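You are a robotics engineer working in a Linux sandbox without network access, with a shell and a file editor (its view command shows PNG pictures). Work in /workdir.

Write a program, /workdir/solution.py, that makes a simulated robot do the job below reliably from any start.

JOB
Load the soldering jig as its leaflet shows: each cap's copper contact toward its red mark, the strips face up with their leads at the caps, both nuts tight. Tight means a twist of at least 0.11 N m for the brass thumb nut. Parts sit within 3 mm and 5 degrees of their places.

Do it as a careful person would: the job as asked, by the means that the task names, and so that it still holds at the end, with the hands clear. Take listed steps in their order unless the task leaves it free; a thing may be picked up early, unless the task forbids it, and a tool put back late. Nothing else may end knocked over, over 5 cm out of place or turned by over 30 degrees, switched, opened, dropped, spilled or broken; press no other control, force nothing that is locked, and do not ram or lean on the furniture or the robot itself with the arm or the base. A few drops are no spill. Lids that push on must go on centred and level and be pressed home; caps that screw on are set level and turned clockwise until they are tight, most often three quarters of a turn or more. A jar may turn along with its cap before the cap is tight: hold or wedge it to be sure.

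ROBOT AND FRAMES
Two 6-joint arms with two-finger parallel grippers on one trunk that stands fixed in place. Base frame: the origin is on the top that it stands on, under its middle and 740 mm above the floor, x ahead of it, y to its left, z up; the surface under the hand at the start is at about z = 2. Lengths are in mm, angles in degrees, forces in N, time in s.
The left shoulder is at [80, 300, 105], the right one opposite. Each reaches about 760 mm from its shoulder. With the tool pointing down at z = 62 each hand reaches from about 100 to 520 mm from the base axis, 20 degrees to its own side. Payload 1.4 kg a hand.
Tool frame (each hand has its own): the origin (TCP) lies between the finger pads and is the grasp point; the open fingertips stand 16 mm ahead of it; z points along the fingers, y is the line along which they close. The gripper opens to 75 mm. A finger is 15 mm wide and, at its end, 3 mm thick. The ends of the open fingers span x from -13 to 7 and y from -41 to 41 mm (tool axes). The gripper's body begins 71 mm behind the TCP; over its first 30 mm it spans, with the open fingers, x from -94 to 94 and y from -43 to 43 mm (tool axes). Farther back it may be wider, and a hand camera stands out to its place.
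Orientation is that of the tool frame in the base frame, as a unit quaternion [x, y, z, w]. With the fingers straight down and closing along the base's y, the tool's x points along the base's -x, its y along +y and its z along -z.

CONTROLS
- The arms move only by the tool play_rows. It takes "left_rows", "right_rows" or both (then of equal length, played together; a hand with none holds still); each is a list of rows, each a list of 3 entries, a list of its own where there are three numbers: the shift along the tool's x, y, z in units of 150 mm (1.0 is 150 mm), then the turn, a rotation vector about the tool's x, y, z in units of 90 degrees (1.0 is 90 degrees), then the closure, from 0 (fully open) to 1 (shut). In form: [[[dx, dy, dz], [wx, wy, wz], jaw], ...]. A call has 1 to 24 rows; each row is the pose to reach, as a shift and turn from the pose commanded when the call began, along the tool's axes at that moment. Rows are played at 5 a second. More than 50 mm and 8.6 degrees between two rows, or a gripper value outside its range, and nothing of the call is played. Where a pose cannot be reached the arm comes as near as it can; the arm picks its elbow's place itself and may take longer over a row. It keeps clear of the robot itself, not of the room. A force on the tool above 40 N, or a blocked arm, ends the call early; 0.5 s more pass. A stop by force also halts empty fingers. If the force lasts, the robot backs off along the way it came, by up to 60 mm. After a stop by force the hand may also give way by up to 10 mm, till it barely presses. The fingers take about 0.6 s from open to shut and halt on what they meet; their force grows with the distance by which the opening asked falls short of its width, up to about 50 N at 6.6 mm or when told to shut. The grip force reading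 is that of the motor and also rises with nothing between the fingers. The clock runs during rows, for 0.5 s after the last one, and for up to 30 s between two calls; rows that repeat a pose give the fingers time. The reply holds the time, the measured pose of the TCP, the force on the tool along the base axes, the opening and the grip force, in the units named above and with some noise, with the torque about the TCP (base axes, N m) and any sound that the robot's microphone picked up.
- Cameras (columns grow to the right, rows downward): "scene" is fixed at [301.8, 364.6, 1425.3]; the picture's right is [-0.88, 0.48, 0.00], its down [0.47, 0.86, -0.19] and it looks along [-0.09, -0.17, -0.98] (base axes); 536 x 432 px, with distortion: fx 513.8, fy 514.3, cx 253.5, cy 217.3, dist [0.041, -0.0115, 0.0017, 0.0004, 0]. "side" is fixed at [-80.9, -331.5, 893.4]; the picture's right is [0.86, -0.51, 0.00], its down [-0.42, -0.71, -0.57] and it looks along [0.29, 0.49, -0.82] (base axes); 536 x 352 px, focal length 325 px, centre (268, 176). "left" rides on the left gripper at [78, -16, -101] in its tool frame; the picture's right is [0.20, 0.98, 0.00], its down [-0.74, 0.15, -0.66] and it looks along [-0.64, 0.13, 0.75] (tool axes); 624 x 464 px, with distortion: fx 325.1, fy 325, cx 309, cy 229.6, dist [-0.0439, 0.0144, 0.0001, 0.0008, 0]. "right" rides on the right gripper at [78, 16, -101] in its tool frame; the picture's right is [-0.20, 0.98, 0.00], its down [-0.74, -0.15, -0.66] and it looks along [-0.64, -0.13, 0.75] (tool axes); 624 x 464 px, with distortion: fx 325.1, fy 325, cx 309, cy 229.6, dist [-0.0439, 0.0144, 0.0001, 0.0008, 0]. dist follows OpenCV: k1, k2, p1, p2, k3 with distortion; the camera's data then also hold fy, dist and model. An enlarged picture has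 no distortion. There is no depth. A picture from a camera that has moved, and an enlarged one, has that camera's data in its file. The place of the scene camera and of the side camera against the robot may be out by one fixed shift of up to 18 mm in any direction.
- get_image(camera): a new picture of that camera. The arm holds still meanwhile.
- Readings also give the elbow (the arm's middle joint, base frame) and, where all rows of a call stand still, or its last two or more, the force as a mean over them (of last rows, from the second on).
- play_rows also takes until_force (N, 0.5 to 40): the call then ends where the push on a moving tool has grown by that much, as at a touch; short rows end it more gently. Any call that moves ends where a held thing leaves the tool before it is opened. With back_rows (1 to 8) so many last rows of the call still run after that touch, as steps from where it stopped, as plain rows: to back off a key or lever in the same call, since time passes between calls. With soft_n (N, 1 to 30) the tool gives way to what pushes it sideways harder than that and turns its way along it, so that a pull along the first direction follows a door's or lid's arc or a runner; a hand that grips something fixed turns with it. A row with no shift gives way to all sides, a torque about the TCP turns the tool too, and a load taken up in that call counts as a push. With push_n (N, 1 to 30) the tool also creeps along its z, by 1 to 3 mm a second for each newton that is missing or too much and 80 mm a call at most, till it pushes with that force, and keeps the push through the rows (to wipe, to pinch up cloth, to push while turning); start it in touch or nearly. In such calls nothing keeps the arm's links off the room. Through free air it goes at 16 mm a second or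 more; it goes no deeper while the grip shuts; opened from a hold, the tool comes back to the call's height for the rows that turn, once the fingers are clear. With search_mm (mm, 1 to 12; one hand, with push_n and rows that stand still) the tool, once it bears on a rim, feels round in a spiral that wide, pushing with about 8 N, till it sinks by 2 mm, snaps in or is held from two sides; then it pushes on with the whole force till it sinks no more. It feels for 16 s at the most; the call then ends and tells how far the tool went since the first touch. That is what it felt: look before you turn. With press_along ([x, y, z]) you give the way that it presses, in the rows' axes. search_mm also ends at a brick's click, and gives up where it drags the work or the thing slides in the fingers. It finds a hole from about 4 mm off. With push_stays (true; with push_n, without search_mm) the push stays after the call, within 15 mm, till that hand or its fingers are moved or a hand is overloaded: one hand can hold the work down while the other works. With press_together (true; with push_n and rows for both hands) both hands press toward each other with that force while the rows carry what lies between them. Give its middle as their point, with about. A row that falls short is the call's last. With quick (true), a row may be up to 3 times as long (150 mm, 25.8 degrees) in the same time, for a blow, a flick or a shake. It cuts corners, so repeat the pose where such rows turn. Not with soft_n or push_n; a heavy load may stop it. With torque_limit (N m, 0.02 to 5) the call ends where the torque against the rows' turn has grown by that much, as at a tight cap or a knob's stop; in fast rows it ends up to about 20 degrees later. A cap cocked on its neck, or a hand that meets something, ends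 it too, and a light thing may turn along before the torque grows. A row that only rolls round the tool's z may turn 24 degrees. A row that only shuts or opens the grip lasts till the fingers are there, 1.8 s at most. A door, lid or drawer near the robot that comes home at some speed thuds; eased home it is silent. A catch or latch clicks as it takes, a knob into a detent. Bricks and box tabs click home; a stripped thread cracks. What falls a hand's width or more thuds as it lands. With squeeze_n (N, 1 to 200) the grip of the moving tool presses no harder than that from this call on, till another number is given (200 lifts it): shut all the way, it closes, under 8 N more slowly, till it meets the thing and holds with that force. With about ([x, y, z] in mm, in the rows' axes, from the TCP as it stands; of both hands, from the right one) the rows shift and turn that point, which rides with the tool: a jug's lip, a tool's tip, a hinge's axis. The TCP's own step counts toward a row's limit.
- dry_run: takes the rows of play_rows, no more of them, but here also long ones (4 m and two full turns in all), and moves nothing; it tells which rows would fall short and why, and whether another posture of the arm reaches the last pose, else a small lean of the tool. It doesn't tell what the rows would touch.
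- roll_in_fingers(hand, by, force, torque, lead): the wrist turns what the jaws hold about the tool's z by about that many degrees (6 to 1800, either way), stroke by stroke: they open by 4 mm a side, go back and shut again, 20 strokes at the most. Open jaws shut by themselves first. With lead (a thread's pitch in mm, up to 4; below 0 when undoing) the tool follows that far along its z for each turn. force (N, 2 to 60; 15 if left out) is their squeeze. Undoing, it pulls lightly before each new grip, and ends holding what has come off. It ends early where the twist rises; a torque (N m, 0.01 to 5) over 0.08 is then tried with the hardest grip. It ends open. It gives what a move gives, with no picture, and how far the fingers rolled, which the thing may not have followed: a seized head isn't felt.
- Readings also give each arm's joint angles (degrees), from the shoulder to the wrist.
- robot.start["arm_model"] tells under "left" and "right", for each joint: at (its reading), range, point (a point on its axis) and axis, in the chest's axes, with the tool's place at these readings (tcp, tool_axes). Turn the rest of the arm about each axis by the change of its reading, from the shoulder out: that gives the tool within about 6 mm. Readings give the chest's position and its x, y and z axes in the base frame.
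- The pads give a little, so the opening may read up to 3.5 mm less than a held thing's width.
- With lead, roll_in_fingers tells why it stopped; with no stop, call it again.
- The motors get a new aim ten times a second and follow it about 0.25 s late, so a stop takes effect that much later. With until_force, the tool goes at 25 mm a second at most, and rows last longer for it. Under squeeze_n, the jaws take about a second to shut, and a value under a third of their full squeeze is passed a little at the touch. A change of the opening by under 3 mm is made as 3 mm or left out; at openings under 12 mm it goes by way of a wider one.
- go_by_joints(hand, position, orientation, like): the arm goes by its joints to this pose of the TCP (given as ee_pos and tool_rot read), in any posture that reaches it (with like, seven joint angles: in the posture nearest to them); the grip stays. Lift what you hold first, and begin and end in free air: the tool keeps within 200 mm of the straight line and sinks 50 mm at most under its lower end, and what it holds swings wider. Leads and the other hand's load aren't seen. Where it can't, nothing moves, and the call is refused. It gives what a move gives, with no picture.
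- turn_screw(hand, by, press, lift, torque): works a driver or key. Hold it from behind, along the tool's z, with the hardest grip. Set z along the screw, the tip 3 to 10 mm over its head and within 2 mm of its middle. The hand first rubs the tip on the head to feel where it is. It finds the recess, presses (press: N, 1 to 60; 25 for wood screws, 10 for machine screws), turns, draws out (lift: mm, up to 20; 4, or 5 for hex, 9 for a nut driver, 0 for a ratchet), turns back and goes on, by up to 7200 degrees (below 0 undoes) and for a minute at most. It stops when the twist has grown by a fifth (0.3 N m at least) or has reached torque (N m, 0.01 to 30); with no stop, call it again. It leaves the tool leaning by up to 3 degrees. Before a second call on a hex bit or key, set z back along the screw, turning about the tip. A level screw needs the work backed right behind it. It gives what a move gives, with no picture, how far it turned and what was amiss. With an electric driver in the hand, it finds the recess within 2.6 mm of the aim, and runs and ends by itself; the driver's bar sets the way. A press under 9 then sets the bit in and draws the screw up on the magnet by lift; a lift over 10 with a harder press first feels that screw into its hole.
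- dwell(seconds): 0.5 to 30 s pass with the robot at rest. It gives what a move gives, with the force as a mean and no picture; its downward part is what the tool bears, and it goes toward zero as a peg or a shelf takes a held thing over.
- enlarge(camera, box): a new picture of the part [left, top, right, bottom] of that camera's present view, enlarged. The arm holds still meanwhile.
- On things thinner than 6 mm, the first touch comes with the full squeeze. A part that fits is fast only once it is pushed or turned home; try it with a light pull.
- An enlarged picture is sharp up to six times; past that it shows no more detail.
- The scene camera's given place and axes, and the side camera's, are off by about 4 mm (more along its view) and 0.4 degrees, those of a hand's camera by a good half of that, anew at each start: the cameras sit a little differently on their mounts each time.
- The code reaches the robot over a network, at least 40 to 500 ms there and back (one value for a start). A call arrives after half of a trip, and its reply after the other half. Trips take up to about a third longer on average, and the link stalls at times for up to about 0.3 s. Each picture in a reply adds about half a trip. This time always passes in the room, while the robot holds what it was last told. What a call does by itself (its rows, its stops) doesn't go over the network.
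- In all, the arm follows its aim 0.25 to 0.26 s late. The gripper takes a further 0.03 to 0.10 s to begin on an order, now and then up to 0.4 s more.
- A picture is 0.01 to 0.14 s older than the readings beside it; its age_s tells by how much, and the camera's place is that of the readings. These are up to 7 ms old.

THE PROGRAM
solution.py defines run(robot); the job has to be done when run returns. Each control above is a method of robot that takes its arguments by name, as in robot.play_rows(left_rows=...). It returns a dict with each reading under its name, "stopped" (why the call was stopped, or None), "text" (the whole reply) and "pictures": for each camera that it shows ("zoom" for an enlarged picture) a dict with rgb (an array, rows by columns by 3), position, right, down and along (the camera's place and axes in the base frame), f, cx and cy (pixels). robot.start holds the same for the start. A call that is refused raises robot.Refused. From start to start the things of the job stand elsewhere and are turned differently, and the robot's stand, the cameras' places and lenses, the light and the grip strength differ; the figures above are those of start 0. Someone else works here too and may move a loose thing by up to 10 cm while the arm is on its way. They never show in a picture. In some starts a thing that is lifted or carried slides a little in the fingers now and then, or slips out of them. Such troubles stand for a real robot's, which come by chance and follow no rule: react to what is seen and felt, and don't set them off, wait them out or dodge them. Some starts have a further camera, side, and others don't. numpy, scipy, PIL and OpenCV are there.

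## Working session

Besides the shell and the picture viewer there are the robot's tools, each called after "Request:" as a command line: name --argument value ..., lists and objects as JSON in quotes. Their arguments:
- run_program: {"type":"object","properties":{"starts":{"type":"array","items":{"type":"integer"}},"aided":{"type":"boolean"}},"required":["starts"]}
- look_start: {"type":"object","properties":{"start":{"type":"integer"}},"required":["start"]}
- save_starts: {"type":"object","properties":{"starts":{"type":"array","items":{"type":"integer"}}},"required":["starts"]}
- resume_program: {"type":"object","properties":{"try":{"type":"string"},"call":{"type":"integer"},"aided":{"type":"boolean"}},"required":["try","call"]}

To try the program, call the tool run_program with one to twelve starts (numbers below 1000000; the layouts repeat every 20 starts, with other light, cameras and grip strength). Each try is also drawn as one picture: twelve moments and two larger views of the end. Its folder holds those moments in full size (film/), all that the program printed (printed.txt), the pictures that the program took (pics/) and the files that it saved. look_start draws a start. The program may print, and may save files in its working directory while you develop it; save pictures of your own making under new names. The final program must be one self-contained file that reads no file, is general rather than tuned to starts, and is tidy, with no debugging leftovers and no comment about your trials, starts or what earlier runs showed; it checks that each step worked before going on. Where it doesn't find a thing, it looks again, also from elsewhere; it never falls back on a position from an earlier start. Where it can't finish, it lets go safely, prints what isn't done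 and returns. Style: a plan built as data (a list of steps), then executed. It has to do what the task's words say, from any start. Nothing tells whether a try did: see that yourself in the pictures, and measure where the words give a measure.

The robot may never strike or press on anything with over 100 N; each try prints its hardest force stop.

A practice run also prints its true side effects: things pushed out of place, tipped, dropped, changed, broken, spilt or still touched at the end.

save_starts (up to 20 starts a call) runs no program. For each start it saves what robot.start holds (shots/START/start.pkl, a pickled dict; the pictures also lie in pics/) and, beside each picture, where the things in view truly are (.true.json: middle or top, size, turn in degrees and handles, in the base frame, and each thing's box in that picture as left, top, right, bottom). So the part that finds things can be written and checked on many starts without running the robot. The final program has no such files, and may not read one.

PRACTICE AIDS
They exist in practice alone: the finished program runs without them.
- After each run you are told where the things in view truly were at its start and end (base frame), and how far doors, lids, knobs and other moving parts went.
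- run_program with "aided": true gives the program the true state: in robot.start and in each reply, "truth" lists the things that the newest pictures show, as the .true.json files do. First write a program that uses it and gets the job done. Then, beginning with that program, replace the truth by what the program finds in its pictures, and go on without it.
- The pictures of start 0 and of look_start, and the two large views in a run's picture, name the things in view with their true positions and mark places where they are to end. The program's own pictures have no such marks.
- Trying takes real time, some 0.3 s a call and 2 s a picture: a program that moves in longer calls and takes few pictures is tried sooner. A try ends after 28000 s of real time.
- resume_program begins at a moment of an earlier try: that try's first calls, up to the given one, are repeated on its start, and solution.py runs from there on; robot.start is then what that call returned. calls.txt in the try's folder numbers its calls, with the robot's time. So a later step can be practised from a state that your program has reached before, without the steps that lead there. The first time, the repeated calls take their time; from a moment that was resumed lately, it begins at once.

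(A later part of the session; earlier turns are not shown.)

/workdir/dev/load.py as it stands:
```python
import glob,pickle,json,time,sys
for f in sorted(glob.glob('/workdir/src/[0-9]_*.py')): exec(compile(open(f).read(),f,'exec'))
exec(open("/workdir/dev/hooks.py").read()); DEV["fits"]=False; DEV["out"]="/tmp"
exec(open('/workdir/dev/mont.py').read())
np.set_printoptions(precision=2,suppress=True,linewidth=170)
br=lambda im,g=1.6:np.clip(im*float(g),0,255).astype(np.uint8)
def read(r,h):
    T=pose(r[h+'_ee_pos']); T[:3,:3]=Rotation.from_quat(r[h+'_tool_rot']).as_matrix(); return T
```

```bash
cd /workdir && cat src/7_*.py src/8_*.py dev/hooks.py dev/full.py dev/st.py dev/sub.py
```

```text
# ------------------------------------------------------------------------------ skills

HAND_SPREAD = (3, 3, 3, .6, .6, .6)         # of a calibrated hand about its expected pose
LYING_SPREAD = (10, 10, 1.5, .5, .5, 10)    # of a part that lies on something
HELD_SPREAD = (4, .4, 2, 1, 4, 1)           # of a part in the fingers, in the hand's axes
UP = np.array([0., 0, 1])
SWAY = (1, 2, 2, 0, -2, -2, -1, 0)          # newtons to either side
NUDGES = ((0, 0), (0, 0), (.9, 0), (-.9, 0), (0, .9), (0, -.9))     # for each try at a seat
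NUT_TWIST = .2                              # N m; 0.11 counts as tight


class Worker:
    """The two arms at the bench. One works at a time while the other is parked."""

    def __init__(self, robot):
        self.robot, self.bench = robot, Bench(robot)
        self.arms = [Arm(robot, side) for side in SIDES]
        self.parked = set()

    # ---- getting about

    def park_pose(self, arm, azimuth):
        return hand_pose(apply(flat(*shoulder(arm.side)[:2], 0, azimuth), (200, 0, 130)), azimuth)

    def park(self, arm):
        if arm in self.parked:
            return
        arm.calibration.local = np.eye(4)
        arm.restore_aim()
        azimuth = float(np.clip(arm.joints[0], -45, 45))
        drawn_in, home = (self.park_pose(arm, a) for a in (azimuth, 105 * SIDES[arm.side]))
        route = [arm.calibration.joints(drawn_in)]
        if self.bench.leaflet is not None:
            route = route_to(arm, drawn_in, self.bench.room(), round(arm.width))
        arm.follow(route + [arm.calibration.joints(home)], rest=0)
        self.parked.add(arm)

    def park_all(self):
        for arm in self.arms:
            self.park(arm)

    def travel(self, arm, hand, move=None, **options):
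        for other in self.arms:
            if other is not arm:
                self.park(other)
        self.parked.discard(arm)
        arm.calibration.local = np.eye(4)
        arm.restore_aim()
        load = move and (move.part.kind, move.hold)
        arm.follow(route_to(arm, hand, self.bench.room(move and move.part), round(arm.width), load, **options))

    # ---- calibrating

    def sight_jig(self, arm, picture, doubt=1):
        """Correct the hand's pose, and with it the picture's, by where the jig shows."""
        hand, jig = arm.hand, self.bench.jig
        fit = locate([picture], JIG, jig, np.multiply(HAND_SPREAD, doubt), self.bench.bodies()[1:],
                     search=5 * doubt if doubt > 1 else 0, turns=range(-doubt + 1, doubt, 2), pivot=hand,
                     reaches=(10, 6, 4, 2))
        if not fit.good(.55 if doubt > 1 else .45, 150):
            note("    jig not seen", fit.share, fit.matched)  #DBG
            return False
        arm.calibration.learn(arm.joints, jig @ inv(fit.pose) @ hand)
        note("    jig seen", arm.hand[:3, 3] - hand[:3, 3], turn_of(arm.hand @ inv(hand)), fit.share, fit.matched, level=1 + (doubt == 1))  #DBG
        picture.pose = arm.hand @ arm.mount
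        return True

    def jig_views(self, arm):
        """Safe hand poses from which the camera sees much of the jig."""
        jig, room, views = self.bench.jig, self.bench.room(), []
        marks = apply(jig, [(x, y, 20) for x in (-20, 45, 175) for y in range(-130, 131, 26)])
        picture = arm.look()
        for x, y, yaw, pitch in itertools.product((-60, 20, 100), range(-260, 261, 65), range(-150, 181, 30), (-15, 15)):
            hand = jig @ hand_pose((x, y, 115), yaw, pitch)
            joints, picture.pose = arm.calibration.joints(hand), hand @ arm.mount
            if (joint_margin(joints) > 5 and picture.shows(marks).mean() > .45
                    and room.gap(arm_cloud(arm, joints, FULL_OPENING)) > 30):
                views.append((joints, hand))
        return views

    def calibrate(self, arm):
        views, used = self.jig_views(arm), []
        weights = np.array([2, 1, 1, 1, 1, .6])
        while views and len(used) < 9 and len(arm.calibration.sightings) < 5:
            middle = np.mean([q for q, _ in views], 0)
            joints, hand = views.pop(int(np.argmax([
                min((norm((q - u) * weights) for u in used), default=-norm((q - middle) * weights))
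                for q, _ in views])))
            used.append(joints)
            self.travel(arm, hand, heights=(115, 140))
            self.sight_jig(arm, arm.look(), doubt=(9, 5, 3, 3, 3)[len(arm.calibration.sightings)])
        if len(arm.calibration.sightings) < 3:
            raise Trouble(f"the {arm.side} camera could not make out the jig")

    # ---- taking

    def views(self, arm, picture, part):
        """The pictures that measure a part best; the bar's ends show only from above."""
        if part.kind is BARS:
            above = self.bench.scene(apply(part.pose, BARS.corners(10)))
            above.cover(arm_cloud(arm, arm.joints, round(arm.width)))
            return [picture, above]
        if part.kind is PLATES:
            return [picture]
        middle = part.pose[:3, 3] if part.kind is not STRIPS else apply(arm.hand, (15, 0, 0))
        close = arm.look_closer(picture, middle + [(x, y, 0) for x in span(42) for y in span(42)])
        return [picture, close] if part.kind is STRIPS else [close]

    def look_at(self, arm, part, search):
        """Measure a lying part with the hand's camera."""
        picture = arm.look()
        pictures = [picture] if search > 8 else self.views(arm, picture, part)
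        fit = measure(pictures, part, LYING_SPREAD, self.bench.bodies(part), search, (-6, 0, 6) if search > 8 else (0,))
        note("    looked", part.kind.name, fit.pose[:3, 3] - part.pose[:3, 3], turn_of(inv(part.pose) @ fit.pose), fit.share, fit.matched)  #DBG
        if not fit.good():
            raise Trouble(f"the {part.kind.name} is not where it was")
        return fit.pose

    def fetch(self, move):
        """Take a part and lift it."""
        arm, grip, part, kind = move.arm, move.grip, move.part, move.part.kind
        clear = kind.height - grip.hand[2, 3]
        part.pose = part.pose @ flat(yaw=move.turn)
        arm.set_opening(FULL_OPENING)
        self.travel(arm, raised(part.pose @ grip.hand, clear + 25))
        for search, height in ((20, clear + 5), (4, 0)):
            seen = self.look_at(arm, part, search)
            part.pose = flat(*seen[:3, 3], yaw_of(part.pose if kind is NUTS else seen))
            if height:
                arm.line(raised(part.pose @ grip.hand, height))
        grasp = part.pose @ grip.hand
        arm.set_opening(grip.opening)
        arm.settle(raised(grasp, clear + 3.5), 1.5)
        arm.line(grasp, step=4)
        note("    at grasp", (inv(grasp) @ arm.hand)[:3, 3], turn_of(inv(grasp) @ arm.hand), arm.force)  #DBG
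        if arm.hand[2, 3] > grasp[2, 3] + 3:
            raise Trouble(f"the fingers met something beside the {kind.name}")
        arm.set_opening(0, kind.squeeze)
        note("    gripped", arm.width, arm.reply[f"{arm.side}_finger_force"], (inv(grasp) @ arm.hand)[:3, 3], turn_of(inv(grasp) @ arm.hand))  #DBG
        if abs(arm.width - grip.width + 1) > 3:
            raise Trouble(f"the fingers missed the {kind.name}")
        move.hold = inv(arm.hand) @ part.pose
        move.hold[1, 3] = inv(grip.hand)[1, 3]
        arm.line(raised(arm.hand, 15), step=5)

    # ---- placing

    def look_held(self, move):
        """Measure the hand against the jig, and the part in the hand."""
        arm, part = move.arm, move.part
        picture = arm.look()
        part.pose = arm.hand @ move.hold
        self.sight_jig(arm, picture)
        hand = arm.hand
        part.pose = hand @ move.hold
        fit = measure(self.views(arm, picture, part), part, HELD_SPREAD, self.bench.bodies(part), 4, pivot=hand)
        note("    held", (inv(hand) @ fit.pose @ inv(move.hold))[:3, 3], turn_of(inv(hand) @ fit.pose @ inv(move.hold)), fit.share, fit.matched)  #DBG
        if not fit.good(.35):
            raise Trouble(f"the {part.kind.name} is not in the fingers as it was taken")
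        part.pose, move.hold = fit.pose, inv(hand) @ fit.pose

    def line_up(self, move, place):
        """Bring the held part to a pose in free air, by sight."""
        move.arm.line(move.hand_at(raised(place, 1.5)))
        self.look_held(move)
        move.arm.settle(move.hand_at(place), 1.2, move.part.kind.reach / 2)

    def feel_rim(self, move, place):
        """Touch the part down at a known height, which settles how far it is from the camera."""
        arm = move.arm
        self.line_up(move, raised(place, 3))
        hand = arm.touch_down(8)
        if hand is None:
            raise Trouble("the jig was not felt where it was seen")
        seen = hand @ move.hold
        ray = (seen - hand @ arm.mount)[:3, 3]
        felt = pose(ray * (place - seen)[2, 3] / ray[2]) @ seen
        note("    rim", (seen - place)[:3, 3], turn_of(inv(place) @ seen), arm.force)  #DBG
        move.hold = inv(hand) @ (levelled(felt) if move.part.kind is STRIPS else felt)

    def enter_recess(self, move, goal):
        """Set the part in tipped, slide its low edge to the wall and lay it level."""
        arm, kind, room = move.arm, move.part.kind, self.bench.room(move.part)
        across = unit(move.hand_at(goal)[:3, 1] * (1, 1, 0))

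        def tipped(lead, angle, back=0, above=0):
            rise = footprint(kind.solids)[1] / 2 * math.sin(math.radians(angle)) + .3
            return pose(goal[:3, 3] - back * lead + (0, 0, rise + above),
                        angle * np.cross(UP, lead)) @ flat(yaw=yaw_of(goal))

        lead, angle = min(
            itertools.product((across, -across), (kind.tip, kind.tip * .6)),
            key=lambda way: min(99, strain(arm, move.hand_at(tipped(*way)), round(arm.width), room)) - way[1] / 2)
        along = np.cross(UP, lead)
        self.feel_rim(move, pose(kind.entry * UP - 3.5 * lead) @ goal)
        arm.settle(move.hand_at(tipped(lead, angle, 1.8, 4)), 1.2, kind.reach / 2)
        steps = [(tipped(lead, angle, 1.8, above), 0 * UP) for above in (2.7, 1.3, 0)]
        if kind is STRIPS:
            steps += [(tipped(lead, angle, 1.8), push * along - 2 * UP) for push in SWAY]
        steps += [(tipped(lead, angle), push * lead - 1.5 * UP) for push in (0, 1, 2, 3, 3)]
        steps += [(tipped(lead, angle * t), 3 * lead - 2 * UP) for t in np.linspace(1, 0, 7)]
        steps += [(goal, push * way - 2.5 * UP) for way in (along, lead) for push in SWAY]
        arm.press([(move.hand_at(T), force) for T, force in steps + [(goal, -4 * UP)]], rest=3)
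        off = inv(goal) @ arm.unloaded_hand @ move.hold
        note("    entered", lead, angle, off[:3, 3], turn_of(off), arm.force, dev_truth(kind, goal))  #DBG
        return off[2, 3] < kind.entry / 2

    def enter_pins(self, move, goal):
        """Lower the part over its pins or studs, swaying it if it lands on top of them."""
        arm, kind = move.arm, move.part.kind
        self.line_up(move, raised(goal, kind.entry + 3))
        hand = arm.touch_down(10, 1.5)
        if hand is not None:
            note("    blocked", (inv(goal) @ hand @ move.hold)[:3, 3], arm.force, dev_truth(kind, goal))  #DBG
            arm.press([(hand, push * way - 2.5 * UP) for way in np.eye(3)[:2] for push in SWAY])
            if arm.touch_down(5, 1.5) is not None:
                return False
        self.look_held(move)
        off = inv(goal) @ move.part.pose
        note("    engaged", off[:3, 3], turn_of(off), arm.force, dev_truth(kind, goal))  #DBG
        if off[2, 3] > kind.entry - 3.5 or tilt_of(off) > 1.3 + 40 / kind.reach:
            return False
        arm.line(raised(arm.hand, min(0, 3 - off[2, 3])), step=3)
        hand = arm.touch_down(7)
        note("    landed", None if hand is None else (inv(goal) @ hand @ move.hold)[:3, 3], arm.force, dev_truth(kind, goal))  #DBG
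        return hand is None or (hand @ move.hold - goal)[2, 3] < 3

    def seat(self, move):
        arm, kind = move.arm, move.part.kind
        self.travel(arm, move.hand_at(raised(move.goal, kind.entry + 14)), move)
        for nudge in NUDGES:
            if (self.enter_recess if kind.tip else self.enter_pins)(move, flat(*nudge) @ move.goal):
                return self.let_go(move, move.goal)
            arm.line(raised(arm.hand, move.goal[2, 3] + kind.entry + 6 - (arm.hand @ move.hold)[2, 3]), step=3)
        raise Trouble(f"the {kind.name} did not go into its place")

    def set_down(self, move, place):
        self.travel(move.arm, move.hand_at(raised(place, 14)), move)
        move.arm.settle(move.hand_at(raised(place, 5)), 2)
        move.arm.touch_down(12, 1.5)
        self.let_go(move, place)

    def let_go(self, move, place):
        arm = move.arm
        move.part.pose, move.hold = place, None
        arm.set_opening(move.grip.opening)
        arm.line(raised(arm.hand, move.part.kind.height - move.grip.hand[2, 3] + 12), step=6)

    def back_out(self, move, origin):
        """After a mishap: put back what is still held, and lift the hand clear."""
        arm = move.arm
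        try:
            if move.hold is not None and arm.width > move.grip.width - 4:
                arm.line(raised(arm.hand, 15), step=5)
                return self.set_down(move, origin)
        except Trouble:
            arm.touch_down(60, 3)
        arm.set_opening(max(move.grip.opening, min(arm.width + 8, FULL_OPENING)))
        arm.line(raised(arm.hand, 30), step=6)

    # ---- screwing

    def nut_pose(self, nut, yaw):
        return flat(*nut.pose[:3, 3], yaw) @ NUTS.grips[0].hand

    def reach_nut(self, nut):
        """Put the open fingers of the better placed arm around a nut on its stud."""
        room, opening = self.bench.room(nut), NUTS.grips[0].opening
        costs = np.array([[min(9, strain(arm, self.nut_pose(nut, yaw), opening, room)) for yaw in NUTS.alike]
                          for arm in self.arms])
        best, turn = np.unravel_index((costs + costs.mean(1, keepdims=True)).argmin(), costs.shape)
        arm, yaw = self.arms[best], NUTS.alike[turn]
        arm.set_opening(opening)
        self.travel(arm, raised(self.nut_pose(nut, yaw), 22))
        self.sight_jig(arm, arm.look())
        arm.settle(raised(self.nut_pose(nut, yaw), 14), 1.5)
        arm.line(self.nut_pose(nut, yaw), step=4)
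        return arm, yaw

    def roll_nut(self, arm, yaw, nut, angle):
        """Turn the nut on; whether its twist has risen."""
        reply = self.robot.roll_in_fingers(hand=arm.side, by=angle, force=20, torque=NUT_TWIST, lead=THREAD_LEAD)
        arm.read(reply)
        arm.forget_aim()
        arm.jaw = 1 - NUTS.grips[0].opening / FULL_OPENING
        sunk = min(THREAD_LEAD * reply["fingers rolled"] / 360, nut.pose[2, 3] - BAR_TOP)
        nut.pose = raised(nut.pose, -sunk)
        note("    rolled", extras(reply), (arm.hand - self.nut_pose(nut, yaw))[:3, 3], nut.pose[2, 3], dev_truth(NUTS, nut.pose))  #DBG
        arm.restore_aim()
        arm.settle(self.nut_pose(nut, yaw), 2)
        return "twist" in (reply["stopped"] or "")

    def nut_holds(self, arm, yaw, nut):
        """Try the nut with the hardest grip; whether it withstands the twist."""
        arm.set_opening(0)
        idle = arm.torque[2]
        try:
            arm.follow([arm.calibration.joints(self.nut_pose(nut, yaw - a)) for a in np.arange(1, 18, .8)],
                       torque_limit=NUT_TWIST)
            holds = False
        except Stopped:
            holds = arm.width > 20 and "torque" in (arm.reply["stopped"] or "")
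        note("    tried", holds, arm.reply["stopped"], arm.width, arm.torque[2] - idle, yaw_of(inv(arm.hand) @ self.nut_pose(nut, yaw)), dev_truth(NUTS, nut.pose))  #DBG
        arm.set_opening(NUTS.grips[0].opening)
        return holds


# ------------------------------------------------------------------------------- steps

def get_ready(worker):
    """Find the jig and the parts, and calibrate both arms."""
    bench = worker.bench
    for arm in worker.arms:
        worker.park(arm)
        arm.find_fingertips()
    bench.find_jig()
    bench.find_leaflet()
    bench.survey(KINDS)
    for arm in worker.arms[::-1]:
        worker.calibrate(arm)


def choose_move(worker, kind, seat, barred):
    for may_rest in (False, True):
        move = min((best_move(worker.bench, worker.arms, part, seat, barred, may_rest)
                    for part in worker.bench.loose(kind)), key=lambda move: move.cost)
        if move.cost <= DETOUR_COST:
            break
    if move.cost == np.inf:
        raise Trouble(f"no {kind.name} can be brought to its place")
    return move


def load(worker, kind):
    """Fill every seat of a kind and see that it is filled."""
    bench, barred, failed = worker.bench, set(), set()
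    for _ in range(8 + 3 * len(kind.seats)):
        free = sorted(set(range(len(kind.seats))) - {part.seat for part in bench.seated(kind)})
        if not free:
            worker.park_all()
            bench.inspect(kind)
            if len(bench.seated(kind)) == len(kind.seats):
                return
            continue
        if not bench.loose(kind):
            worker.park_all()
            bench.survey([kind])
            if not bench.loose(kind):
                raise Trouble(f"a {kind.name} was not found")
        move = choose_move(worker, kind, free[0], barred)
        note("move", kind.name, free[0], move.arm.side, move.cost, move.part.pose[:3, 3], move.grip.width, move.grip.hand[2, 0], move.final)  #DBG
        origin = move.part.pose
        try:
            worker.fetch(move)
            if move.final:
                worker.seat(move)
                move.part.seat = free[0]
            else:
                worker.set_down(move, move.goal)
        except Trouble as trouble:
            print(f"{kind.name}: {trouble}; trying again")
            note("TROUBLE", kind.name, trouble, level=0)  #DBG
            worker.back_out(move, origin)
            worker.park_all()
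            bench.survey([kind])
        checkpoint(worker, kind.name)  #DBG
    raise Trouble("too many tries failed")


def screw(worker, seat, turns=None):
    """Run a nut down by so many turns, or else until it is tight."""
    nut = next(part for part in worker.bench.seated(NUTS) if part.seat == seat)
    arm, yaw = worker.reach_nut(nut)
    if turns:
        for _ in range(3):
            if worker.roll_nut(arm, yaw, nut, 120 * turns):
                break
    else:
        risen = nut.pose[2, 3] < BAR_TOP + .1
        for _ in range(10):
            if risen and worker.nut_holds(arm, yaw, nut):
                break
            risen = worker.roll_nut(arm, yaw, nut, 540)
        else:
            raise Trouble("the nut does not get tight")
        nut.pose[2, 3] = BAR_TOP
    arm.line(raised(arm.hand, 22), step=6)


PLAN = [
    ("find the parts and calibrate", get_ready),
    ("set the caps in their pockets", load, CAPS),
    ("lay the keeper plate on its pins", load, PLATES),
    ("lay the strips in their slots", load, STRIPS),
    ("lay the pressure bar on its studs", load, BARS),
    ("put the nuts on the studs", load, NUTS),
    ("run the left nut down nearly to the bar", screw, 0, 4.8),
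    ("tighten the right nut", screw, 1),
    ("tighten the left nut", screw, 0),
    ("check the right nut", screw, 1),
    ("draw the hands back", Worker.park_all),
]


def run(robot):
    worker = Worker(robot)
    for done, (name, step, *arguments) in enumerate(PLAN):
        try:
            step(worker, *arguments)
        except (Trouble, robot.Refused) as trouble:
            print(f"Stopped: {trouble}. Not done:", "; ".join(entry[0] for entry in PLAN[done:]))
            return
        print("Done:", name)
np.set_printoptions(precision=2, suppress=True, linewidth=170)
import pickle, time, os
DEV = dict(level=1, n=0, fits=True, robot=None, t0=time.time(), out='.')
def note(*a, level=1):
    if level <= DEV['level']:
        r = DEV['robot']
        a = [('[%d %4.0f]' % (r.n, time.time() - DEV['t0']) if r else ''), *[round(float(x), 2) if isinstance(x, float) else x for x in a]]
        if r:
            with open('notes.txt', 'a') as f: print(*a, file=f)
        if not r or level == 0: print(*a, flush=True)
def overlay(picture, edges_of, fit, s=1.5):
    gain = min(2., 110 / picture.rgb.mean())
    im = cv2.resize(np.clip(picture.rgb * gain, 0, 255).astype(np.uint8), None, fx=s, fy=s, interpolation=cv2.INTER_CUBIC)
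    e = edges_of(picture, fit.pose)
    if len(e.uv):
        o, f = match_edges(picture, e, 2)
        for uv, ok in zip(e.uv, f & (abs(o) < 1.2)):
            cv2.circle(im, tuple(((uv + .5) * s - .5).round().astype(int)), 1, (0, 255, 0) if ok else (255, 0, 255), -1)
    return im
def name_of(solids): return next((k for k, v in globals().items() if v is solids and k.isupper()), 'X')
def dev_fit(pictures, edges_of, fit, solids, args):
    DEV['last'] = (pictures, edges_of, fit)
    if DEV['fits']:
        DEV['n'] += 1
        ps = [dict({k: v for k, v in p.__dict__.items() if k not in ('rgb', 'log', 'hidden')}, rgb=cv2.imencode('.jpg', p.rgb, [1, 97])[1], hidden=cv2.imencode('.png', p.hidden)[1]) for p in pictures]
        args = dict(args, others=[(name_of(o), T) for o, T in args['others']])
        pickle.dump((ps, args, fit.pose, fit.share), open('fit_%03d_%03d_%s.pkl' % (DEV['robot'].n, DEV['n'], name_of(solids)), 'wb'))
class Rec:
    """Counts calls and keeps the replies."""
    def __init__(s, robot, keep=True):
        s.r, s.start, s.Refused, s.n, s.keep = robot, robot.start, robot.Refused, 0, keep
        s.log = [('start', {}, robot.start)]; DEV['robot'] = s
    def __getattr__(s, name):
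        def f(**k):
            r = getattr(s.r, name)(**k); s.n += 1
            s.log.append((name, k, r if s.keep else {a: b for a, b in r.items() if a != 'pictures'}))
            return r
        return f
    def save(s): pickle.dump(s.log, open('log.pkl', 'wb')); pickle.dump(TRACE, open('trace.pkl', 'wb'))
import io, base64, zlib, traceback
def _named():
    d = {}
    for i, k in enumerate(KINDS):
        d['kind', i] = k
        for j, g in enumerate(k.grips): d['grip', i, j] = g
    for c in (Worker, Bench, Arm, Calibration, Part, Picture, Move): d['class', c.__name__] = c
    return d
def dump_state(w):
    ids = {id(v): k for k, v in _named().items()}; ids[id(w.robot)] = ('robot',)
    class P(pickle.Pickler):
        def persistent_id(s, o): return ids.get(id(o))
    keep = [a.reply for a in w.arms]; ov = w.bench.overview
    for a in w.arms: a.reply = {k: v for k, v in a.reply.items() if k != 'pictures'}
    w.bench.overview = None
    small = None if ov is None else {k: v for k, v in ov.__dict__.items() if k not in ('rgb', 'log', 'hidden')}
    f = io.BytesIO(); P(f).dump((w, small)); w.bench.overview = ov
    for a, r in zip(w.arms, keep): a.reply = r
    return f.getvalue()
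def load_state(data, robot):
    named = _named(); named['robot',] = robot
    class U(pickle.Unpickler):
        def persistent_load(s, k): return named[k]
    w, small = U(io.BytesIO(data)).load()
    for a in w.arms:
        if not hasattr(a, 'target'): a.target = a.joints; a.bias = np.zeros(6)
        a.idle = 0.
    if small: w.bench.overview = Picture.__new__(Picture); w.bench.overview.__dict__.update(small)
    return w
def checkpoint(w, tag=''):
    n = w.robot.n
    open('state_%03d.pkl' % n, 'wb').write(dump_state(w)); note('== checkpoint', n, tag)
STATE = None
def resumed(R):
    if STATE is None: return None
    R.n = STATE[0]
    return load_state(zlib.decompress(base64.b64decode(STATE[1])), R)
def truth(word, near=None):
    """Things of the newest reply that has a truth."""
    for l in DEV['robot'].log[::-1]:
        if 'truth' in l[2]:
            t = l[2]['truth']; t = t['things'] if isinstance(t, dict) else t
            t = [x for x in t if word in x['name']]
            if near is not None: t = sorted(t, key=lambda x: norm(np.array(x['centre'][:2]) - near[:2]))[:1]
            return [(x['centre'], x['yaw'], x['tilt'], x['foot_top_z']) for x in t]

TRACE = []
def dev_trace(a, options):
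    TRACE.append(dict(n=DEV['robot'].n, side=a.side, aim=joints_for(a.side, a.aim), q=a.joints, bias=a.bias.copy(), trail=a.trail.copy(), opt=options,
                      F=np.array(a.reply[a.side + '_contact_force']), M=np.array(a.reply[a.side + '_wrist_torque'])))
def extras(r): return {k: v for k, v in r.items() if v is not None and not k.startswith(('left_', 'right_', 'chest')) and k not in ('text', 'pictures', 'truth', 'time')}

def dev_truth(kind, T):
    if 'aided' not in DEV: return ''
    return truth(kind.name.split()[-1], T[:3, 3] - DEV['aided'])
def run(robot):
    R = Rec(robot, False); DEV['level'] = 2
    try:
        w = resumed(R) or Worker(R)
        for i, (name, step, *arguments) in enumerate(PLAN):
            if i < getattr(w, 'step', int(w.bench.jig is not None)): continue
            w.step = i; note('#', name)
            if 'truth' in robot.start and i: DEV['aided'] = w.bench.jig[:3, 3] - (50 * round((w.bench.jig[0, 3] - 205.5) / 50) + 205.5, 10 * round(w.bench.jig[1, 3] / 10), 0)
            step(w, *arguments)
            w.step = i + 1; checkpoint(w, name)
        note('ALL DONE', level=0)
    except Exception: note(traceback.format_exc(), level=0)
    finally: R.save()
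exec(open('dev/load.py').read())
def state(run,n=None):
    d=glob.glob(f'/workdir/runs/{run}*')[0]
    class R: pass
    r=R(); r.start=pickle.load(open(d+'/log.pkl','rb'))[0][2]
    f=sorted(glob.glob(d+'/state_*.pkl'))[-1] if n is None else d+'/state_%03d.pkl'%n
    return load_state(open(f,'rb').read(),r)
def logof(run): return pickle.load(open(glob.glob(f'/workdir/runs/{run}*')[0]+'/log.pkl','rb'))
class F:
    """A saved fit."""
    def __init__(s,f):
        ps,s.args,s.pose,s.share=pickle.load(open(f,'rb')); s.f=f; s.name=f[:-4].split('_')[-1]; s.solids=globals()[s.name]; s.pics=[]; s.n=int(f.split('/')[-1].split('_')[1])
        s.args['others']=[(globals()[n],T) for n,T in s.args['others']]
        for d in ps:
            p=Picture.__new__(Picture); p.__dict__.update(d); p.rgb=cv2.imdecode(d['rgb'],1); p.hidden=cv2.imdecode(d['hidden'],0)
            p.log=np.log(cv2.GaussianBlur(p.rgb.astype(np.float32),(0,0),.6)+12); s.pics.append(p)
    def refit(s,solids=None,pics=None,**k): return locate(pics or s.pics,solids or s.solids,**dict(s.args,**k))
    def show(s,T=None,solids=None,sc=1.5): return [overlay(p,lambda p,T:visible_edges(p,solids or s.solids,T,s.args['others']),Fit(s.pose if T is None else T),sc) for p in s.pics]
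def fits(run,kind='',lo=0,hi=1e9): return [F(f) for f in sorted(glob.glob(f'/workdir/runs/{run}*/fit_*{kind}.pkl'),key=lambda f:int(f.split('/')[-1].split('_')[2])) if lo<=int(f.split('/')[-1].split('_')[1])<=hi]
def sub(f,*pairs):
    s=open('/workdir/src/'+f).read()
    for a,b in zip(pairs[::2],pairs[1::2]):
        assert a in s,a
        s=s.replace(a,b)
    open('/workdir/src/'+f,'w').write(s)
```

```bash
cd /workdir && cat dev/plantest.py; ls runs; ls runs/026_start1 | head -30; ls start0/pics
```

```text
exec(open('dev/load.py').read())
class R: pass
def bench_of(s):
    r=R(); r.start=pickle.load(open(f'shots/{s}/start.pkl','rb')); w=Worker(r); b=w.bench
    th={}
    for f in glob.glob(f'shots/{s}/pics/*.true.json'):
        for t in json.load(open(f))['things']: th[(t['name'],tuple(t['centre']))]=t
    th=list(th.values()); st=[t['centre'] for t in th if 'strip' in t['name']]
    b.jig=flat(st[0][0]-53.5,max(c[1] for c in st)+254); b.rack=b.jig@flat(68,-316); b.leaflet=b.jig@flat(280,0)
    for t in th:
        n,c,y=t['name'],t['centre'],t['yaw']
        if 'switch cap' in n: b.parts.append(Part(CAPS,flat(*c[:2],2,y+180)))
        if 'strip' in n: b.parts.append(Part(STRIPS,flat(c[0]+14.5,c[1],24,0)))
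        if 'plate' in n: b.parts.append(Part(PLATES,flat(*c[:2],2,y+90)@flat(7,0)))
        if 'bar' in n: b.parts.append(Part(BARS,flat(*c[:2],2,y+90)))
        if 'nut' in n: b.parts.append(Part(NUTS,flat(*c[:2],2,0)))
        if 'jig leaflet' in n: b.leaflet=flat(*c[:2],0,y+90)@flat(-96.5)
    return w
if __name__=='__main__':
  for s in map(int,sys.argv[1:]):
    w=bench_of(s); b=w.bench; o=[]; t0=time.time()
    for k in KINDS:
        for i in range(len(k.seats)):
            for leg in range(3):
                L=b.loose(k)
                if not L: break
                try: m=best_move(b,w.arms,k,i)
                except Trouble:
                    o.append('!!%s%s'%(k.name.split()[-1],[apply(inv(b.jig),p.pose[:3,3])[:2].round().tolist() for p in L])); L[0].pose=b.jig@k.seats[i]; L[0].seat=i; break
                p=m.part; pitch=90-np.degrees(np.arccos(m.grip.hand[2,0])); g=''
                a=m.arm; a.joints=a.calibration.joints(raised(m.origin@m.grip.hand,15))
                try: route_to(a,raised(m.goal@m.grip.hand,k.entry+16),b.room(p),round(m.grip.width),(k,inv(m.grip.hand)))
                except Trouble: g='NOWAY'
                o.append('%s%s%.0f/p%d%s%s%s'%(k.name.split()[-1][0],m.arm.side[0].upper(),m.cost,round(-pitch),'l'*int(abs(m.grip.hand[2,1])>.05)+'o'*int(k is BARS and abs(m.grip.hand[1,3])>5),'' if m.seat is not None else '>',g)); p.pose=m.goal
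                if m.seat is not None: p.seat=i; break
    print(s,b.jig[:2,3],*o,'%.0fs'%(time.time()-t0),flush=True)
002_start11
003_start9
004_start11
005_start11
006_start11
007_start11
008_start1
008_start11
008_start5
009_start0
009_start1
009_start2
009_start3
009_start4
009_start5
009_start6
009_start7
009_start8
009_start9
010_start0
011_start0
012_start0
013_start0
014_start0
015_start0
016_start0
017_start0
018_start0
019_start0
020_start0
021_start0
022_start0
022_start20
023_start0
024_start0
025_start0
026_start0
026_start1
026_start3
026_start4
calls.txt
film
film.png
fit_009_001_JIG.pkl
fit_010_002_JIG.pkl
fit_019_003_CAP.pkl
fit_020_004_CAP.pkl
fit_021_005_CAP.pkl
fit_022_006_CAP.pkl
fit_023_007_CAP.pkl
fit_024_008_PLATE.pkl
fit_025_009_STRIP.pkl
fit_026_010_STRIP.pkl
fit_027_011_STRIP.pkl
fit_028_012_STRIP.pkl
fit_029_013_STRIP.pkl
fit_030_014_BAR.pkl
fit_031_015_NUT.pkl
fit_032_016_NUT.pkl
fit_036_017_JIG.pkl
fit_038_018_JIG.pkl
fit_040_019_JIG.pkl
fit_042_020_JIG.pkl
fit_044_021_JIG.pkl
fit_050_022_JIG.pkl
fit_052_023_JIG.pkl
fit_054_024_JIG.pkl
fit_057_025_JIG.pkl
fit_059_026_JIG.pkl
fit_062_027_CAP.pkl
000_left.json
000_left.png
000_right.json
000_right.png
000_scene.json
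000_scene.png
000_side.json
000_side.png
```

View /workdir/start0/pics/000_scene.png

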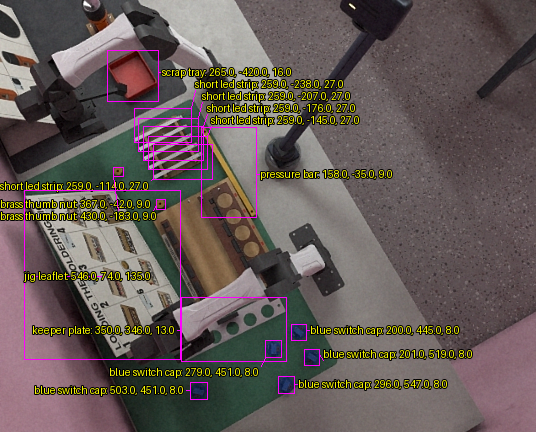

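```bash
cd /workdir && grep -v "settle\|down \|route" runs/026_start1/notes.txt | tail -75 | cut -c1-330
```

```text
[470  654]     jig seen [-0.21  1.37  0.56] [ 0.08 -0.31  0.29] 0.85 372
[471  654]     held [ 2.92  0.07 -0.57] [0.33 0.1  0.1 ] 0.79 117
[476  662]     blocked [ 0.24 -0.13 31.19] [2.65 4.65 2.89] [([309.0, -18.0, 65.0], 90.0, 1, [58.0, 72.0])]
[482  671]     jig seen [-0.61  0.78 -0.3 ] [-0.02 -0.03 -0.23] 0.82 372
[483  671]     held [ 2.99  0.05 -0.57] [ 0.16 -0.06 -0.06] 0.83 123
[488  679]     blocked [ 0.29  0.59 30.89] [2.24 2.64 5.14] [([310.0, -15.0, 65.0], 90.0, 0, [58.0, 72.0])]
[496  689]     jig seen [ 0.67 -1.26  0.49] [ 0.06 -0.    0.16] 0.86 416
[497  690]     held [ 1.28 -0.   -0.25] [0.33 0.9  0.18] 0.82 121
[508  704]     jig seen [0.33 0.27 0.3 ] [-0.16  0.29 -0.23] 0.88 429
[509  705]     held [ 3.16  0.12 -0.95] [ 0.12  0.23 -0.14] 0.85 123
[509  705]     engaged [ 0.61 -0.13 24.38] [-0.17 -0.35  0.08] [ 0.43  0.55 -0.06] [([309.0, -11.0, 57.0], 90.0, 0, [50.0, 64.0])]
[514  712]     landed [0.92 0.39 1.13] [1.52 2.82 6.49] [([309.0, -10.0, 34.0], 90.0, 1, [27.0, 41.0])]
[516  716] == checkpoint 516 pressure bar
[519  720]   inspected pressure bar 0 [-0.07  0.13] [ 0.04 -0.4  -0.01] 0.05 0.88
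[519  720] == checkpoint 519 lay the pressure bar on its studs
[519  720] # put the nuts on the studs
[519  721] move nut 0 right 2.85 [ 557.88 -273.56    1.98] 25.4 0.0 True
[523  726]     looked nut [1.14 0.05 0.8 ] [-0.02 -0.05 -7.61] 1.0 47
[526  728]     looked nut [ 0.19 -0.78  0.31] [-0.03 -0.03  0.  ] 0.87 118
[531  733]     at grasp [ 0.89 -1.23  0.76] [ 0.55  0.02 -0.08] [ 2.12 -0.22  2.39]
[532  735]     gripped 24.4 24.1 [0.09 1.14 0.64] [-0.24 -0.08  0.08]
[537  747]     jig seen [ 0.5  -1.06 -0.73] [-0.37  0.2  -0.27] 0.85 241
[538  747]     held [-1.14 -0.11 -0.26] [-0.11  0.41  0.  ] 0.8 48
[547  760]     jig seen [0.08 0.3  0.64] [ 0.34  0.2  -0.08] 0.89 240
[548  761]     held [-0.25  0.02  0.16] [ 0.    0.67 -0.  ] 0.68 42
[548  761]     engaged [0.55 0.1  3.47] [ 0.05  0.97 -0.07] [3.32 4.88 0.7 ] [([308.0, 125.0, 56.0], -132.0, 1, [49.0, 63.0])]
[555  773]     landed None [2.59 3.46 5.47] [([309.0, 125.0, 53.0], -132.0, 0, [46.0, 59.0])]
[557  775] == checkpoint 557 nut
[557  775] move nut 1 right 0.42 [ 473.49 -254.21    1.98] 25.4 0.0 True
[560  779]     looked nut [-0.49  0.68  0.15] [ 0.01 -0.   -5.99] 0.96 46
[563  781]     looked nut [-0.11 -0.03  0.66] [ 0.02 -0.    0.03] 0.88 85
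[566  784]     at grasp [ 0.01 -0.83  0.44] [0.21 0.03 0.02] [-0.59  0.28  1.34]
[567  785]     gripped 24.4 24.7 [-0.36 -1.05  0.63] [0.21 0.04 0.02]
[571  792]     jig seen [ 1.07 -0.69 -0.1 ] [ 0.13 -0.08 -0.12] 0.87 293
[572  793]     held [-1.28 -0.07  0.54] [-0.11  0.4  -0.  ] 0.91 60
[581  807]     jig seen [-0.33  0.62  0.03] [-0.05  0.02  0.09] 0.82 283
[582  808]     held [-0.02 -0.14  0.24] [-0.13  0.86  0.01] 0.83 57
[582  808]     engaged [0.65 0.35 4.1 ] [0.01 1.27 0.2 ] [-0.33 -0.12  0.99] [([309.0, -144.0, 58.0], -78.0, 0, [51.0, 65.0])]
[586  813]     landed [-0.06  0.29 -0.38] [2.83 1.08 6.35] [([309.0, -145.0, 53.0], -77.0, 0, [46.0, 59.0])]
[588  815] == checkpoint 588 nut
[590  819]   inspected nut 0 [-0.08  0.5 ] [ 0.24  0.1  -0.  ] 0.0 0.71
[591  819]   inspected nut 1 [-0.03  0.62] [ 0.1  0.1 -0. ] 0.0 0.56
[591  819] == checkpoint 591 put the nuts on the studs
[595  824]     jig seen [ 0.05 -0.17 -0.94] [-0.14  0.16 -0.11] 0.86 309
[598  859]     rolled {'stopped': 'the grip shut on nothing', 'fingers rolled': 500.0, 'strokes': 4} [ 2.18  0.04 11.04] 44.81 [([309.0, 125.0, 51.0], 90.0, 0, [45.0, 58.0])]
[601  884]     rolled {'stopped': 'the grip shut on nothing', 'fingers rolled': 320.0, 'strokes': 3} [-0.42 -2.94 11.05] 43.92 [([309.0, 125.0, 51.0], 135.0, 0, [44.0, 57.0])]
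[604  911]     rolled {'stopped': 'the grip shut on nothing', 'fingers rolled': 320.0, 'strokes': 3} [ 0.82 -1.06 11.26] 43.03 [([309.0, 125.0, 50.0], 179.0, 0, [43.0, 56.0])]
[607  916] # tighten the right nut
[613  925]     jig seen [ 0.26 -0.08 -0.1 ] [ 0.08 -0.12  0.06] 0.91 319
[618  961]     rolled {'fingers rolled': 540.0, 'strokes': 4} [0.49 2.62 0.89] 44.7 [([309.0, -145.0, 51.0], 114.0, 0, [45.0, 58.0])]
[623  995]     rolled {'fingers rolled': 540.0, 'strokes': 4} [1.67 2.89 0.65] 43.2 [([309.0, -145.0, 50.0], -64.0, 0, [43.0, 56.0])]
[626 1026]     rolled {'fingers rolled': 540.0, 'strokes': 4} [-0.05  2.51  2.06] 41.7 [([309.0, -145.0, 48.0], 117.0, 0, [42.0, 55.0])]
[629 1056]     rolled {'fingers rolled': 540.0, 'strokes': 4} [-0.07  2.23  0.41] 40.6 [([309.0, -145.0, 47.0], -57.0, 0, [40.0, 53.0])]
[632 1086]     rolled {'stopped': 'the twist at the wrist rose to the torque asked for', 'fingers rolled': 75.0, 'strokes': 3} [-0.37  0.78 -2.75] 40.6 [([309.0, -145.0, 47.0], -130.0, 0, [40.0, 53.0])]
[636 1105]     tried False None 24.4 0.16 -16.27 [([309.0, -145.0, 47.0], -147.0, 0, [40.0, 53.0])]
[638 1121]     rolled {'stopped': 'the twist at the wrist rose to the torque asked for', 'fingers rolled': 27.0, 'strokes': 2} [-1.21 -0.77 -0.06] 40.6 [([309.0, -145.0, 47.0], -149.0, 0, [40.0, 53.0])]
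[642 1128]    STOPPED right stopped in row 7 (right hand): the torque grew by the amount asked; the commanded pose is now the measured one []
[642 1128]     tried True stopped in row 7 (right hand): the torque grew by the amount asked; the commanded pose is now the measured one 24.9 0.02 -3.38 [([309.0, -145.0, 47.0], -152.0, 0, [40.0, 53.0])]
[644 1130] == checkpoint 644 tighten the right nut
[644 1130] # tighten the left nut
[651 1138]     jig seen [ 0.45 -0.08 -0.56] [-0.1   0.1  -0.06] 0.88 315
[656 1188]     rolled {'stopped': 'the grip shut on nothing', 'fingers rolled': 500.0, 'strokes': 4} [ 0.37  1.71 11.59] 41.64 [([309.0, 125.0, 48.0], 65.0, 0, [42.0, 55.0])]
[661 1217]     rolled {'stopped': 'the grip shut on nothing', 'fingers rolled': 140.0, 'strokes': 2} [ 1.08 -0.48 14.9 ] 41.26 [([309.0, 125.0, 48.0], 20.0, 0, [42.0, 55.0])]
[666 1285]     rolled {'stopped': 'the twist at the wrist rose to the torque asked for', 'fingers rolled': 167.0, 'strokes': 4} [-2.08 -0.69  1.03] 40.79 [([309.0, 125.0, 48.0], -144.0, 0, [41.0, 54.0])]
[672 1315]    STOPPED left stopped in row 17 (left hand): the torque grew by the amount asked; the commanded pose is now the measured one []
[672 1315]     tried True stopped in row 17 (left hand): the torque grew by the amount asked; the commanded pose is now the measured one 24.6 0.1 -10.67 [([309.0, 125.0, 48.0], -153.0, 0, [41.0, 54.0])]
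[674 1317] == checkpoint 674 tighten the left nut
[674 1317] # check the right nut
[681 1325]     jig seen [ 0.41  0.73 -0.45] [-0.08 -0.34 -0.05] 0.94 413
[687 1334]    STOPPED right stopped in row 4 (right hand): the torque grew by the amount asked; the commanded pose is now the measured one []
[687 1334]     tried True stopped in row 4 (right hand): the torque grew by the amount asked; the commanded pose is now the measured one 24.9 0.06 -0.66 [([309.0, -145.0, 47.0], -152.0, 0, [40.0, 53.0])]
[689 1336] == checkpoint 689 check the right nut
[689 1336] # draw the hands back
[692 1340] == checkpoint 692 draw the hands back
[692 1340] ALL DONE
```

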